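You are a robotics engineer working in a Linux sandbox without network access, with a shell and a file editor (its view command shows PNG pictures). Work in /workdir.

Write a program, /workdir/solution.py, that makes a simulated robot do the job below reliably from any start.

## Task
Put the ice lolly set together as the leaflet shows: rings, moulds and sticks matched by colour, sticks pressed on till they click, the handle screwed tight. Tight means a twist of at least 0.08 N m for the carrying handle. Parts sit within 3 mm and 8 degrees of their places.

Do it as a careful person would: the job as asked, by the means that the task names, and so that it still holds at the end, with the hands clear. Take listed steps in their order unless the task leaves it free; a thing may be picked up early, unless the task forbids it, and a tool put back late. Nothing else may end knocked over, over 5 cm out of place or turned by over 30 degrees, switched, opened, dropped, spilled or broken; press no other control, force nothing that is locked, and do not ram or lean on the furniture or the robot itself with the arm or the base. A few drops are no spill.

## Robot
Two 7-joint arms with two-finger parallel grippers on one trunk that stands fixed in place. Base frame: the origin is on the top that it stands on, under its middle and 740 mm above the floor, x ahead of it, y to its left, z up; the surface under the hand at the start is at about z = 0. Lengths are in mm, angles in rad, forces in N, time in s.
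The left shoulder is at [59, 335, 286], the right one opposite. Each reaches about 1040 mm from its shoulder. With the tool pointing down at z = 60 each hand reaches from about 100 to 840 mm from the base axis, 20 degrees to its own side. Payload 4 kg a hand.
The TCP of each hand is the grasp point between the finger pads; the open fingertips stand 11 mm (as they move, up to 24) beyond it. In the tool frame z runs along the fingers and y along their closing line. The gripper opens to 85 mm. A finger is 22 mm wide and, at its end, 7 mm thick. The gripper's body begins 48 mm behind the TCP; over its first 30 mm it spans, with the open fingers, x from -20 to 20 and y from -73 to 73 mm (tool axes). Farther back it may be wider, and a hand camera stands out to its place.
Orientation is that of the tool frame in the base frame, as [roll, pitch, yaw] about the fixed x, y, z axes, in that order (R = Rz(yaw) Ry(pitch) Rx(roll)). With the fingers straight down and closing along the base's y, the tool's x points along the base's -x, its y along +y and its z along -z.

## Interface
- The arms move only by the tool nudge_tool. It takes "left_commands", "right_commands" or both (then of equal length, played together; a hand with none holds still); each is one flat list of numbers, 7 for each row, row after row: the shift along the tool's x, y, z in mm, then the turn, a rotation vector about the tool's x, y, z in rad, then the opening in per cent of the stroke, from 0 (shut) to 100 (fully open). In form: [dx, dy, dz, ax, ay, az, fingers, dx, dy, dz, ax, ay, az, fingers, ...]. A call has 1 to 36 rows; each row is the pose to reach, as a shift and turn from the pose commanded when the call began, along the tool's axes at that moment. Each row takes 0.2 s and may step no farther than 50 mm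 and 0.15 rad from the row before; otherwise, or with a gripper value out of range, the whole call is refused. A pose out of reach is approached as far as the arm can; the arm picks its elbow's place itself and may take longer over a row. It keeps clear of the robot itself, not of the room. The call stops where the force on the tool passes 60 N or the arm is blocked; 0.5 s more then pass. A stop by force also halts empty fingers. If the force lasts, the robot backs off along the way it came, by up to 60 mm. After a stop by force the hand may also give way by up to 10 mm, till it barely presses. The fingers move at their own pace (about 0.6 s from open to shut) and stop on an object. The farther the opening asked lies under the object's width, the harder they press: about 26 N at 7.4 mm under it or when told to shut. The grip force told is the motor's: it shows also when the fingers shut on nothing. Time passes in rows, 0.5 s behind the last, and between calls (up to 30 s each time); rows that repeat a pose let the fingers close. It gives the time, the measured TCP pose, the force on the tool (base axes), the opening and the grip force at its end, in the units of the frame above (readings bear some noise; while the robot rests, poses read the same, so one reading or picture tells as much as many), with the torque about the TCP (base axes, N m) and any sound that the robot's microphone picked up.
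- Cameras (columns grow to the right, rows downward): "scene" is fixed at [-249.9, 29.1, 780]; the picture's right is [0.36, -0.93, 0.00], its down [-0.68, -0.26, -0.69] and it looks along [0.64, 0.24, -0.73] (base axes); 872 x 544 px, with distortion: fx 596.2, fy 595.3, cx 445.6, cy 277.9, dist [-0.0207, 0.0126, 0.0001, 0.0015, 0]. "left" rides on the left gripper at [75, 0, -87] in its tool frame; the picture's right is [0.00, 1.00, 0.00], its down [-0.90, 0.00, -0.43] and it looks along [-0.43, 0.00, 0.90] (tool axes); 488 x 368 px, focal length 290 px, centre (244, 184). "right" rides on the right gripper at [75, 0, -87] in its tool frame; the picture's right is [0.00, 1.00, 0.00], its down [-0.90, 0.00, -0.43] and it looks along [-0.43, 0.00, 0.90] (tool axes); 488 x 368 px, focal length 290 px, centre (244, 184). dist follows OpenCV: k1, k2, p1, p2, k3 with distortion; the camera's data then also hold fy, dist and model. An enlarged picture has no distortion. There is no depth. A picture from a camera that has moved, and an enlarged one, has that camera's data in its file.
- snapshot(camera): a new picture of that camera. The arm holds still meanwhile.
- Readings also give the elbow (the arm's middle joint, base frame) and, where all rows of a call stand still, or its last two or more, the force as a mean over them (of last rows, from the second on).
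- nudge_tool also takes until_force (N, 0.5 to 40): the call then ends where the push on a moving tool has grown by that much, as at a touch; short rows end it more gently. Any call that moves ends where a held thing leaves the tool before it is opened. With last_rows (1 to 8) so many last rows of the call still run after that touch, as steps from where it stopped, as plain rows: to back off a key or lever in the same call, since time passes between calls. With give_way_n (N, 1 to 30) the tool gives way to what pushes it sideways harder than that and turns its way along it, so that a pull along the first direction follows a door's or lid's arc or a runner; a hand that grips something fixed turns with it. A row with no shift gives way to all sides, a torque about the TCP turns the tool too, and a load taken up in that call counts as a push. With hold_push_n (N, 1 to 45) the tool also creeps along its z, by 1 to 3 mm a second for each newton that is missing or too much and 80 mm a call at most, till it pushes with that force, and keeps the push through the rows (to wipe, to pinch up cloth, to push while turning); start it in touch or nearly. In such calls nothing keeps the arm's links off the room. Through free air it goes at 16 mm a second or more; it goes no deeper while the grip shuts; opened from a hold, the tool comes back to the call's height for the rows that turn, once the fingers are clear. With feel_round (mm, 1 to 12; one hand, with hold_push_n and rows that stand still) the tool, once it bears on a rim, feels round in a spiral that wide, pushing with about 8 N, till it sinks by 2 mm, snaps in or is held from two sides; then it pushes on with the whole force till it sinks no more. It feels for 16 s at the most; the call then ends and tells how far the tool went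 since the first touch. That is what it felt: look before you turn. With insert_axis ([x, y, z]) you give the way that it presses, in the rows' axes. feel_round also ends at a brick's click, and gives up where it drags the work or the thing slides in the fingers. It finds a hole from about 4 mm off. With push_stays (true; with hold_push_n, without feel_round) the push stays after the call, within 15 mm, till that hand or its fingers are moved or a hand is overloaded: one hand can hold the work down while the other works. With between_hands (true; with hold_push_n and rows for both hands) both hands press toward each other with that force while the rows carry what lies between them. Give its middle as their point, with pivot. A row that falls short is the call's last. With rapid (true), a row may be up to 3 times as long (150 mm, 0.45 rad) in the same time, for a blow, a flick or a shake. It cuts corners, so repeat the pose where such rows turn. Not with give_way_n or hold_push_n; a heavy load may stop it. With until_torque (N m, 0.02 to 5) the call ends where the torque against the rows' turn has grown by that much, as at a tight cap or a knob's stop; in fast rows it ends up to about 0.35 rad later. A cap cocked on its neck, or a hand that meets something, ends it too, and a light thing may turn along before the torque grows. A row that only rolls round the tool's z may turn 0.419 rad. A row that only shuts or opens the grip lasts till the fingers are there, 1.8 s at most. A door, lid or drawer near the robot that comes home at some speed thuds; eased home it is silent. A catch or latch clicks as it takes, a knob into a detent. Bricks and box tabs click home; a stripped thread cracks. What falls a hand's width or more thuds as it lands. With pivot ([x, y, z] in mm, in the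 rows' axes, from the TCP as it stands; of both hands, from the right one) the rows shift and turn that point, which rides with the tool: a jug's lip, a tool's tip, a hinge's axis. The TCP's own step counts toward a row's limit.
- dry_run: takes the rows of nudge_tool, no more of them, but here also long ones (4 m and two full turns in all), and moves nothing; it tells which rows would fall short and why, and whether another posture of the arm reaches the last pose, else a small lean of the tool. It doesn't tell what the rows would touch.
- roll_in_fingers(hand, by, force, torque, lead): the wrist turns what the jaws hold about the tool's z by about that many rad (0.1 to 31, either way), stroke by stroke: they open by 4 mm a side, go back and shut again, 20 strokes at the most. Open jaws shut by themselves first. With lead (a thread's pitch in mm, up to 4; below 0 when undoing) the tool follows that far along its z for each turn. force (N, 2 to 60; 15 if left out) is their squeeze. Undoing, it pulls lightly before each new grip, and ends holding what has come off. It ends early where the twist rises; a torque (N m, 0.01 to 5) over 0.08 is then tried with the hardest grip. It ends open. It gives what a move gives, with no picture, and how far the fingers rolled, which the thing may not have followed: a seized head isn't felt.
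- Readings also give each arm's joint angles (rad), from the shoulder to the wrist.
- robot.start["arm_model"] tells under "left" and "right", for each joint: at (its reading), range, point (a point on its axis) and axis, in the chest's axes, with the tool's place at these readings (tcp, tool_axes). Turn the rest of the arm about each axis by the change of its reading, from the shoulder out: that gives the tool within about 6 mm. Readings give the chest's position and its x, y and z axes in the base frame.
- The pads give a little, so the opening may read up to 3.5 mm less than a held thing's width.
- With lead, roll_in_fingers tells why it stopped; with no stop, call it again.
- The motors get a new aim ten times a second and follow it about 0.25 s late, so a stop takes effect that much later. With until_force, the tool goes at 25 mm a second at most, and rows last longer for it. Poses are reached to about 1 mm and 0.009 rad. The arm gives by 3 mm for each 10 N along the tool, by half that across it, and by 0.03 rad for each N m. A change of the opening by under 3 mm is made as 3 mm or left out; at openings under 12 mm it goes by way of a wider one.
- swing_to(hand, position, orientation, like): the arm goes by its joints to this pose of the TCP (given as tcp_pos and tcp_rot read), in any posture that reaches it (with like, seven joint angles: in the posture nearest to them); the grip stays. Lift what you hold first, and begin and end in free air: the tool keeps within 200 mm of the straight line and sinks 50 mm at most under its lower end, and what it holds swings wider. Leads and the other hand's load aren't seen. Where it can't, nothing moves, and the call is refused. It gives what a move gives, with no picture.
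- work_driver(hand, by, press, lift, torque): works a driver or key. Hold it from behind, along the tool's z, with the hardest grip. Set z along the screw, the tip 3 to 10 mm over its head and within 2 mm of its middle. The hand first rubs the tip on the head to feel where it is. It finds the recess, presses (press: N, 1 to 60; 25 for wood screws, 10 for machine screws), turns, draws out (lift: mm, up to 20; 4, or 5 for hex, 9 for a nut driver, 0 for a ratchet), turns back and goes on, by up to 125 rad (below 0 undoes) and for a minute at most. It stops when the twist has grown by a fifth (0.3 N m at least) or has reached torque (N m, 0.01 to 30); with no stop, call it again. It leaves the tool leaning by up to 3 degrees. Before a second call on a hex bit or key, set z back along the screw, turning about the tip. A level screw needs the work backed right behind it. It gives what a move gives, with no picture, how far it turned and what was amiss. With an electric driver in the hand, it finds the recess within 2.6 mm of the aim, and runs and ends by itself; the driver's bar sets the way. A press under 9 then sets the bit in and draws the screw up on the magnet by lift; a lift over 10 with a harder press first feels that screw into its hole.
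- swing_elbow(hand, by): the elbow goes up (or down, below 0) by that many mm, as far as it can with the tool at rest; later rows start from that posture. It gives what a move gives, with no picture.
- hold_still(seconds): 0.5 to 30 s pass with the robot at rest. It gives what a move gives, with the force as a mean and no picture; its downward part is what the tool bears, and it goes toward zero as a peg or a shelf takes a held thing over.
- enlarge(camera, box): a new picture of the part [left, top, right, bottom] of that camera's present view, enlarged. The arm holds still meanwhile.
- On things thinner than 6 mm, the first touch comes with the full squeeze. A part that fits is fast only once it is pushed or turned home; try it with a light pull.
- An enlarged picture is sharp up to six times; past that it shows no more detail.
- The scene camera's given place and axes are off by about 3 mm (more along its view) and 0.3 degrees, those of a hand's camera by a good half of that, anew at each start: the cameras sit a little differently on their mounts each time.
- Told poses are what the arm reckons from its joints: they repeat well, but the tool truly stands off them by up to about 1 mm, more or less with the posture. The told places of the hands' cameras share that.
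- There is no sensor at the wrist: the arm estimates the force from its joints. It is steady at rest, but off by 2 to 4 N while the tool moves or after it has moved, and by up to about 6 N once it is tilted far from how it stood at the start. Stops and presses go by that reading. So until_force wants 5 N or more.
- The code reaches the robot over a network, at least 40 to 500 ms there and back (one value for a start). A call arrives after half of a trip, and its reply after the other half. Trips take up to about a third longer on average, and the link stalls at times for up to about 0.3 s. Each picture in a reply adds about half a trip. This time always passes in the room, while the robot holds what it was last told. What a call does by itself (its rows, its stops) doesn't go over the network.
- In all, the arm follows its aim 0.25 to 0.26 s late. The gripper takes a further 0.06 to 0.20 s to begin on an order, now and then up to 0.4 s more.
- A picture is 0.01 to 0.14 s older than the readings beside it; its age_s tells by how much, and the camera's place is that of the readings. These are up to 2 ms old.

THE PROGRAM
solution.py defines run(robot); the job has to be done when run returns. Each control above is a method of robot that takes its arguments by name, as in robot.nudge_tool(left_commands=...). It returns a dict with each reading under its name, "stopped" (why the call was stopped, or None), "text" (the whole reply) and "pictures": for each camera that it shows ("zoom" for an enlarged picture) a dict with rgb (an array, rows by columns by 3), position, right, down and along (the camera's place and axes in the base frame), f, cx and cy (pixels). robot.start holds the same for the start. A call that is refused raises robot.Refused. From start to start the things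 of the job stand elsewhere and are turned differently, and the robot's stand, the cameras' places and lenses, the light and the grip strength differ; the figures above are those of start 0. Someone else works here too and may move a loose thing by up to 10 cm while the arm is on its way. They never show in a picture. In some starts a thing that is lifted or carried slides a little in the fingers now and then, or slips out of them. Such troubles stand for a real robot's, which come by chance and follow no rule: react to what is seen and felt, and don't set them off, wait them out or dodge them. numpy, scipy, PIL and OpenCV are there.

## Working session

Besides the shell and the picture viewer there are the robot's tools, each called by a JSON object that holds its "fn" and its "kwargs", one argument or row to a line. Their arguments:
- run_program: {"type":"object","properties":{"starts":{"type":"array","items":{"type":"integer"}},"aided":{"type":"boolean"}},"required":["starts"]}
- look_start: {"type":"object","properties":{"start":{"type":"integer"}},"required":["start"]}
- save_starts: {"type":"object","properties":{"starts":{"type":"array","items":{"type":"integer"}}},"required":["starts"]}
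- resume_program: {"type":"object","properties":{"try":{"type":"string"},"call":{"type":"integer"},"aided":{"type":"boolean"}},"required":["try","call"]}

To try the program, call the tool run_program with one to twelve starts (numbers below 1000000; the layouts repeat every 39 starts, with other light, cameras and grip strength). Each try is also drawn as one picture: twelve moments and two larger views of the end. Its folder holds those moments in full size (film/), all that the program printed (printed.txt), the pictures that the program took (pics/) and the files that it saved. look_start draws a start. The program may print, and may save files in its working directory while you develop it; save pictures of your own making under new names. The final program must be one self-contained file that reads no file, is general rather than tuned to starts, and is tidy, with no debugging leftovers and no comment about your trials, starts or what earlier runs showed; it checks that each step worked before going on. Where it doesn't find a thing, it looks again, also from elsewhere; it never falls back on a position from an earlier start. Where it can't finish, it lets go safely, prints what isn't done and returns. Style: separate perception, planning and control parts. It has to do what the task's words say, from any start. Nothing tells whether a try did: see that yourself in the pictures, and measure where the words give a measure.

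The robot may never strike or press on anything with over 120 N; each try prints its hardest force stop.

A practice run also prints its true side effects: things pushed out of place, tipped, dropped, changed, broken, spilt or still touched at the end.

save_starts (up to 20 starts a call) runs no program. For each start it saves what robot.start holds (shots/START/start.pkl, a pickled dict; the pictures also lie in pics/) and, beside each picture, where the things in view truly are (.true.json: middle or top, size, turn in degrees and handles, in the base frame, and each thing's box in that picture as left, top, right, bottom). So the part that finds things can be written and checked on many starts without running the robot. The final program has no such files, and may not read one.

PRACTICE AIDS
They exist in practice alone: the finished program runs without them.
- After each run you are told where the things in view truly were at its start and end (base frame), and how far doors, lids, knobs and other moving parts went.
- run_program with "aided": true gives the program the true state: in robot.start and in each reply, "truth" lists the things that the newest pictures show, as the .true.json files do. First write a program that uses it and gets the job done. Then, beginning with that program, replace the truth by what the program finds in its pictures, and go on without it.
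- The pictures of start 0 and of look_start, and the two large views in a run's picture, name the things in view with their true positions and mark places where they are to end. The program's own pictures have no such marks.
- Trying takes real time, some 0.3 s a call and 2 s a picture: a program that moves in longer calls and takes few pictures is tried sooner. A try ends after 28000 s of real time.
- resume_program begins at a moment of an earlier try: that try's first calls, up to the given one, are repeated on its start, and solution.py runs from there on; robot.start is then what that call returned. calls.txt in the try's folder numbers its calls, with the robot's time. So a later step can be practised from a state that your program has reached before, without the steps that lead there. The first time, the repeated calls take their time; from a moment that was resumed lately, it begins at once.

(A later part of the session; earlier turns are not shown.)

```bash
cd /workdir && cat src/40_kin.py src/60_arm.py dev/survey_exp.py
```

```text
# ======================================================================================
# Planning: kinematics
# ======================================================================================

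class Kinematics:
    """One arm as the robot describes it; joint vectors may be stacked along a first axis."""

    SWIVELS = np.radians([0, 20, -20, 40, -40, 60, -60])

    def __init__(self, model, chest):
        self.reference = np.array(model["at"])
        self.limits = np.array(model["range"])
        self.points = chest.apply(np.array(model["point"]))
        self.axes = unit(np.array(model["axis"]) @ chest.rot.T)
        axes = Rotation.from_matrix(np.array(model["tool_axes"]).T).as_matrix()
        self.tool = chest @ Pose(np.array(model["tcp"]), axes)
        tool, points, axes = self.chain(np.zeros((1, 7)))
        self.signs = np.sign(axes[0].sum(-1))
        self.upright_tool = tool.rot[0]
        self.shoulder = np.array([*points[0, 0, :2], points[0, 1, 2]])
        self.upper, self.fore, self.wrist = np.diff([*points[0, 1::2, 2], tool.pos[0, 2]])

    def chain(self, q):
        """The tool's poses, and a point and the direction of each joint's axis."""
        rot, shift = np.broadcast_to(np.eye(3), (len(q), 3, 3)), np.zeros((len(q), 3))
        points, axes = [], []
        for point, axis, angle in zip(self.points, self.axes, (q - self.reference).T):
            points.append(rot @ point + shift)
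            axes.append(rot @ axis)
            rot = rot @ turn(axis, angle)
            shift = points[-1] - rot @ point
        return Pose(shift, rot) @ self.tool, np.stack(points, 1), np.stack(axes, 1)

    def forward(self, q):
        return self.chain(np.atleast_2d(q))[0][0]

    def room(self, q):
        """How far the tightest joint is from its stop; a straight elbow counts as a stop too."""
        room = np.minimum(q - self.limits[:, 0], self.limits[:, 1] - q)
        room[..., 3] = np.minimum(room[..., 3] + 0.08, (q[..., 3] - 0.25) * 0.8)
        return room.min(-1)

    def postures(self, tool):
        """Nearly exact joint solutions (N, M, 7) for tool poses (N), and which of them exist (N, M)."""
        reach = tool.pos - self.wrist * tool.rot[..., 2] - self.shoulder
        span = norm(reach)[:, None]
        bend = (span ** 2 - self.upper ** 2 - self.fore ** 2) / (2 * self.upper * self.fore)
        along = unit(reach)[:, None]
        above = unit(UP - along * along[..., 2:])
        out = np.cos(self.SWIVELS)[:, None] * above + np.sin(self.SWIVELS)[:, None] * np.cross(along, above)
        lean = np.clip((span ** 2 + self.upper ** 2 - self.fore ** 2) / (2 * span * self.upper), -1, 1)[..., None]
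        upper = lean * along + np.sqrt(1 - lean ** 2) * out
        a1, a2 = np.arctan2(upper[..., 1], upper[..., 0]), np.arccos(np.clip(upper[..., 2], -1, 1))
        rot = turn(UP, a1) @ turn(Y, a2)
        fore = np.einsum("nmji,nmj->nmi", rot, reach[:, None] - self.upper * upper)
        a3 = np.arctan2(fore[..., 1], fore[..., 0])
        a4 = np.broadcast_to(np.arccos(np.clip(bend, -1, 1)), a3.shape)
        rest = np.swapaxes(rot @ turn(UP, a3) @ turn(Y, a4), -1, -2) @ (tool.rot @ self.upright_tool.T)[:, None]
        a5, a6 = np.arctan2(rest[..., 1, 2], rest[..., 0, 2]), np.arccos(np.clip(rest[..., 2, 2], -1, 1))
        a7 = np.arctan2(rest[..., 2, 1], -rest[..., 2, 0])
        q = np.concatenate([np.stack([*shoulder, a4, *wrist], -1)
                            for shoulder in ((a1, a2, a3), (a1 + np.pi, -a2, a3 + np.pi))
                            for wrist in ((a5, a6, a7), (a5 + np.pi, -a6, a7 + np.pi))], 1)
        q = wrap(q * self.signs)
        return q, (np.abs(bend) < 1) & (self.room(q) > 0)

    def solve(self, tool, q, rounds=8):
        """Joints for a tool pose by least motion from q, or None where they don't get there."""
        q = np.array(q, float)
        for _ in range(rounds):
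            now, points, axes = self.chain(q[None])
            error = np.concatenate([(tool.pos - now.pos[0]) / 300, to_rotvec(tool.rot @ now.rot[0].T)])
            if norm(error) < 1e-3:
                return q
            jacobian = np.hstack([np.cross(axes[0], now.pos - points[0]) / 300, axes[0]]).T
            step = jacobian.T @ np.linalg.solve(jacobian @ jacobian.T + 1e-4 * np.eye(6), error)
            q += step * min(1, 0.4 / np.abs(step).max())
        return None

    def follow(self, q, tools, room=0.04):
        """Joints along straight moves from q through these tool poses, or None where a stop is met."""
        track, last = [], self.forward(q)
        for tool in tools:
            spin = to_rotvec(tool.rot @ last.rot.T)
            steps = int(max(norm(tool.pos - last.pos) / 30, norm(spin) / 0.2)) + 1
            for t in np.arange(1, steps + 1) / steps:
                q = self.solve(Pose(last.pos + t * (tool.pos - last.pos), from_rotvec(t * spin) @ last.rot), q)
                if q is None or self.room(q) < room:
                    return None
                track.append(q)
            last = tool
        return np.array(track)

    def column(self):
        return Cylinder(self.shoulder * (1, 1, 0), self.shoulder + 50 * UP, 54)

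    def link_balls(self, points):
        """Spheres that fill the upper arm (the first five) and the forearm, from the joints' points."""
        t = np.linspace(0.2, 1, 5)[:, None]
        shoulder, elbow, wrist = (points[..., i, None, :] for i in (1, 3, 5))
        centres = np.concatenate([shoulder + t * (elbow - shoulder), elbow + (t - 0.1) * (wrist - elbow)], -2)
        return centres, np.array([62.0] * 5 + [58, 54, 50, 50, 50])


# ======================================================================================
# Control: the arms
# ======================================================================================

class Arm:
    """One arm's controls and newest readings. It keeps count of the pose last commanded."""

    def __init__(self, rig, hand):
        self.rig, self.hand = rig, hand
        self.kinematics = Kinematics(rig.robot.start["arm_model"][hand], rig.chest)
        self.commanded = self.pose
        self.opening = min(self.width, STROKE)
        self.held = None          # the part in the fingers, in the tool frame

    def read(self, name):
        return np.array(self.rig.readings[f"{self.hand}_{name}"], float)

    @property
    def pose(self):
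        return Pose(self.read("tcp_pos"), Rotation.from_euler("xyz", self.read("tcp_rot")).as_matrix())

    @property
    def joints(self):
        return self.read("joint angles")

    @property
    def width(self):
        return float(self.read("grip_width"))

    def rows_to(self, goal, step, spin_step=0.14):
        """Rows (shift and turn) for a straight move from the commanded pose."""
        change = self.commanded.inverse() @ goal
        spin = to_rotvec(change.rot)
        count = int(max(norm(change.pos) / step, norm(spin) / spin_step)) + 1
        return np.arange(1, count + 1)[:, None] / count * np.concatenate([change.pos, spin])

    def commands(self, rows):
        fingers = np.full((len(rows), 1), 100 * self.opening / STROKE)
        return {f"{self.hand}_commands": np.hstack([rows, fingers]).round(5).ravel().tolist()}

    def play(self, rows, **options):
        """Runs rows in one call; returns why the call stopped early, or None."""
        start = self.commanded
        stopped = self.rig.call("nudge_tool", **self.commands(rows), **options)["stopped"]
        self.commanded = start @ Pose(rows[-1, :3], from_rotvec(rows[-1, 3:]))
        way = unit(self.commanded.pos - start.pos)
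        if stopped and "on the row's line" in stopped:
            rot = self.pose.rot if norm(rows[-1, 3:]) > 0.01 else start.rot
            self.commanded = Pose(start.pos + way * (way @ (self.pose.pos - start.pos)), rot)
        elif stopped or "hold_push_n" in options:
            self.commanded = self.pose
        return stopped

    def glide(self, goal, step=40.0, **options):
        """Straight to a pose, step mm in each fifth of a second; returns why it stopped early, or None."""
        while True:
            rows = self.rows_to(goal, step)
            stopped = self.play(rows[:36], **options)
            if stopped or len(rows) <= 36:
                return stopped

    def can_glide(self, goal):
        reply = self.rig.robot.dry_run(**self.commands(self.rows_to(goal, 40.0)[:36]))
        return "fall short" not in reply["text"]

    def roll(self, by, **options):
        """Turns the tool about its own z."""
        count = int(abs(by) / options.pop("step", 0.4)) + 1
        return self.play(np.outer(np.arange(1, count + 1) / count, [0, 0, 0, 0, 0, by]), **options)

    def swing(self, goal, joints):
        """By the joints to a pose, in the posture given; returns why it stopped early, or None."""
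        orientation = Rotation.from_matrix(goal.rot).as_euler("xyz")
        try:
            stopped = self.rig.call("swing_to", hand=self.hand, position=goal.pos.tolist(),
                                    orientation=orientation.tolist(), like=joints.tolist())["stopped"]
        except self.rig.robot.Refused as refusal:
            return f"refused: {refusal}"
        self.commanded = self.pose if stopped else goal
        return stopped

    def set_fingers(self, width):
        self.opening = float(np.clip(width, 0, STROKE))
        self.play(np.zeros((1, 6)))


class Rig:
    """The robot as a whole: its two arms and the newest readings."""

    def __init__(self, robot):
        self.robot, self.readings, self.sounds = robot, dict(robot.start), []
        self.chest = Pose(np.array(robot.start["chest position"]), np.array(robot.start["chest axes"]).T)
        self.arms = {hand: Arm(self, hand) for hand in HANDS}

    def call(self, control, **arguments):
        reply = getattr(self.robot, control)(**arguments)
        self.readings.update(reply)
        if reply.get("heard"):
            self.sounds.append(str(reply["heard"]))
        return reply

    def other(self, arm):
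        return self.arms["right" if arm.hand == "left" else "left"]

import pickle
S={'left':[(300,480,-30),(380,620,-70),(570,560,-130),(420,440,-140),(340,270,-175),(590,330,160),(520,330,80),(330,330,60)],
   'right':[(270,130,-10),(240,-60,10),(260,-150,-60),(380,-90,-130),(340,60,-180),(390,-60,110),(230,60,110)]}
def run(robot):
    rig=Rig(robot); log=[]
    L,R=rig.arms['left'],rig.arms['right']
    def snap(h,tag):
        z=robot.snapshot(camera=h)
        log.append(dict(tag=tag,hand=h,pic=z['pictures'][h],truth=z.get('truth'),readings={k:v for k,v in rig.readings.items() if k not in('pictures','truth','arm_model')}))
    def go(a,x,y,d,z=380.):
        k=a.kinematics
        T=Pose(np.array([x,y,z]),pointing_down(np.radians(d+180)))
        Q,ok=k.postures(T[None]); c=np.abs(Q[0]-a.joints).max(-1)+np.abs(np.tile(k.SWIVELS,4))*3+1e3*~ok[0]
        s=a.swing(T,k.solve(T,Q[0,c.argmin()],20))
        if s: print(s)
    try:
        for a in (L,R): a.glide(Pose(np.array([*a.pose.pos[:2],390.]),a.pose.rot))
        go(R,200,-180,0,450.)
        for v in S['left']: go(L,*v); snap('left','survey')
        go(L,230,500,100,450.)
        for v in S['right']: go(R,*v); snap('right','survey')
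        snap('scene','scene')
    finally: pickle.dump(log,open('log.pkl','wb'))
```

```bash
cd /workdir && cat dev/summ.py dev/mont.py dev/ortho.py; python3 -c "
import pickle,numpy as np,cv2
log=pickle.load(open('runs/011_start9/log.pkl','rb'))
ims=[e['pic']['rgb'] for e in log[:15]]+[np.zeros_like(log[0]['pic']['rgb'])]
M=np.vstack([np.hstack(ims[i*4:i*4+4]) for i in range(4)])
cv2.imwrite('v/m.png',M[...,::-1])
print(log[0]['truth']); print(log[0]['pic'].keys())
"; nproc; python3 -c "import cv2,scipy,numpy;print(cv2.__version__,scipy.__version__,numpy.__version__)"
```

```text
import pickle, json, numpy as np, cv2
for s in range(39):
    d=pickle.load(open(f'shots/{s}/start.pkl','rb'))
    th={}
    for c in ['scene','left','right']:
        for t in json.load(open(f'shots/{s}/pics/000_{c}.true.json'))['things']:
            th[(t['name'],tuple(t['centre']))]=t
    p=d['pictures']['scene']
    print('==',s,'cam',p['position'],p['f'],p['rgb'].shape,'L',d['left_tcp_pos'],'R',d['right_tcp_pos'], d['chest position'])
    for k,t in sorted(th.items()):
        if t['name'] in('lolly mould','lolly stick') and t['tilt']==0 and t['centre'][2] in (47,59): continue
        print('   ',t['name'],t['centre'],t['yaw'],t['tilt'], t['size'] if 'lolly m' not in t['name'] and 'lolly st' not in t['name'] else '')
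    print('   n', sum(k[0]=='lolly mould' for k in th), sum(k[0]=='lolly stick' for k in th))
import pickle, json, numpy as np, cv2
ims=[]
for s in range(39):
    d=pickle.load(open(f'shots/{s}/start.pkl','rb'))
    im=d['pictures']['scene']['rgb'][:,:,::-1].copy()
    im=cv2.resize(im,(654,408),interpolation=cv2.INTER_AREA)
    cv2.putText(im,str(s),(10,30),0,1,(0,255,255),2)
    ims.append(im)
while len(ims)%9: ims.append(ims[0]*0)
for k in range(len(ims)//9):
    cv2.imwrite(f'v/mont{k}.png',np.vstack([np.hstack(ims[k*9+r*3:k*9+r*3+3]) for r in range(3)]))
import pickle, json, numpy as np, cv2
ims=[]
for s in [3,9,12,13,18,19,24,27,28,36,7,1]:
    d=pickle.load(open(f'shots/{s}/start.pkl','rb'))
    c=d['pictures']['scene']
    k=3.4
    Y,X=np.meshgrid(np.arange(950,-750,-k),np.arange(1100,-400,-k))
    P=np.stack([X,Y,0*X],-1)-c['position']; z=P@c['along']
    u=c['cx']+c['f']*(P@c['right'])/z; v=c['cy']+c['f']*(P@c['down'])/z
    u[z<0]=-9
    im=cv2.remap(c['rgb'][:,:,::-1].copy(),u.astype('f4'),v.astype('f4'),cv2.INTER_LINEAR)
    f=lambda x,y:(int((950-y)/k),int((1100-x)/k))
    cv2.line(im,f(-400,-400-707),f(1100,1100-707),(255,255,0),1)
    cv2.line(im,f(750,-800),f(750,1000),(255,0,255),1)
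    for p in ((0,0),(60,330),(60,-330)): cv2.circle(im,f(*p),13,(0,255,0),1)
    cv2.putText(im,str(s),(10,30),0,1,(0,255,255),2)
    ims.append(im)
cv2.imwrite('v/a.png',np.vstack([np.hstack(ims[r*4:r*4+4]) for r in range(3)]))
[{'name': 'lolly stand', 'centre': [347.0, 301.0, 22.0], 'size': [176.0, 176.0, 44.0], 'yaw': -117.0, 'tilt': 0, 'foot_top_z': [0.0, 44.0]}, {'name': 'lolly mould', 'centre': [494.0, 395.0, 47.0], 'size': [36.0, 36.0, 78.0], 'yaw': -135.0, 'tilt': 0, 'foot_top_z': [8.0, 86.0]}, {'name': 'lolly mould', 'centre': [458.0, 580.0, 17.0], 'size': [36.0, 36.0, 78.0], 'yaw': 11.0, 'tilt': 87, 'foot_top_z': [-7.0, 41.0]}, {'name': 'lolly mould', 'centre': [549.0, 229.0, 17.0], 'size': [36.0, 36.0, 78.0], 'yaw': 159.0, 'tilt': 87, 'foot_top_z': [-5.0, 38.0]}, {'name': 'lolly mould', 'centre': [445.0, 445.0, 47.0], 'size': [36.0, 36.0, 78.0], 'yaw': -135.0, 'tilt': 0, 'foot_top_z': [8.0, 86.0]}, {'name': 'lolly mould', 'centre': [643.0, 329.0, 22.0], 'size': [36.0, 36.0, 78.0], 'yaw': -180.0, 'tilt': 78, 'foot_top_z': [-7.0, 51.0]}, {'name': 'lolly mould', 'centre': [545.0, 446.0, 47.0], 'size': [36.0, 36.0, 78.0], 'yaw': -135.0, 'tilt': 0, 'foot_top_z': [8.0, 86.0]}, {'name': 'lolly stick', 'centre': [125.0, 115.0, 31.0], 'size': [42.0, 42.0, 95.0], 'yaw': -11.0, 'tilt': 111, 'foot_top_z': [-6.0, 68.0]}, {'name': 'lolly stick', 'centre': [225.0, 2.0, 31.0], 'size': [42.0, 42.0, 95.0], 'yaw': -167.0, 'tilt': 111, 'foot_top_z': [-6.0, 68.0]}, {'name': 'lolly stick', 'centre': [251.0, 152.0, 59.0], 'size': [42.0, 42.0, 95.0], 'yaw': -135.0, 'tilt': 0, 'foot_top_z': [11.0, 106.0]}, {'name': 'lolly stick', 'centre': [462.0, -46.0, 18.0], 'size': [42.0, 42.0, 95.0], 'yaw': -22.0, 'tilt': 73, 'foot_top_z': [-22.0, 57.0]}, {'name': 'lolly stick', 'centre': [202.0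, 201.0, 59.0], 'size': [42.0, 42.0, 95.0], 'yaw': -135.0, 'tilt': 0, 'foot_top_z': [11.0, 106.0]}, {'name': 'lolly stick', 'centre': [202.0, 102.0, 59.0], 'size': [42.0, 42.0, 95.0], 'yaw': -135.0, 'tilt': 0, 'foot_top_z': [11.0, 106.0]}, {'name': 'carrying handle', 'centre': [145.0, 32.0, 18.0], 'size': [32.0, 32.0, 132.0], 'yaw': 157.0, 'tilt': 83, 'foot_top_z': [-6.0, 43.0]}, {'name': 'mould board', 'centre': [520.0, 421.0, 12.0], 'size': [150.0, 230.0, 24.0], 'yaw': -135.0, 'tilt': 0, 'foot_top_z': [0.0, 24.0]}]
dict_keys(['position', 'right', 'down', 'along', 'f', 'cx', 'cy', 'age_s', 'rgb'])
2
4.12.0 1.16.1 2.3.5
```

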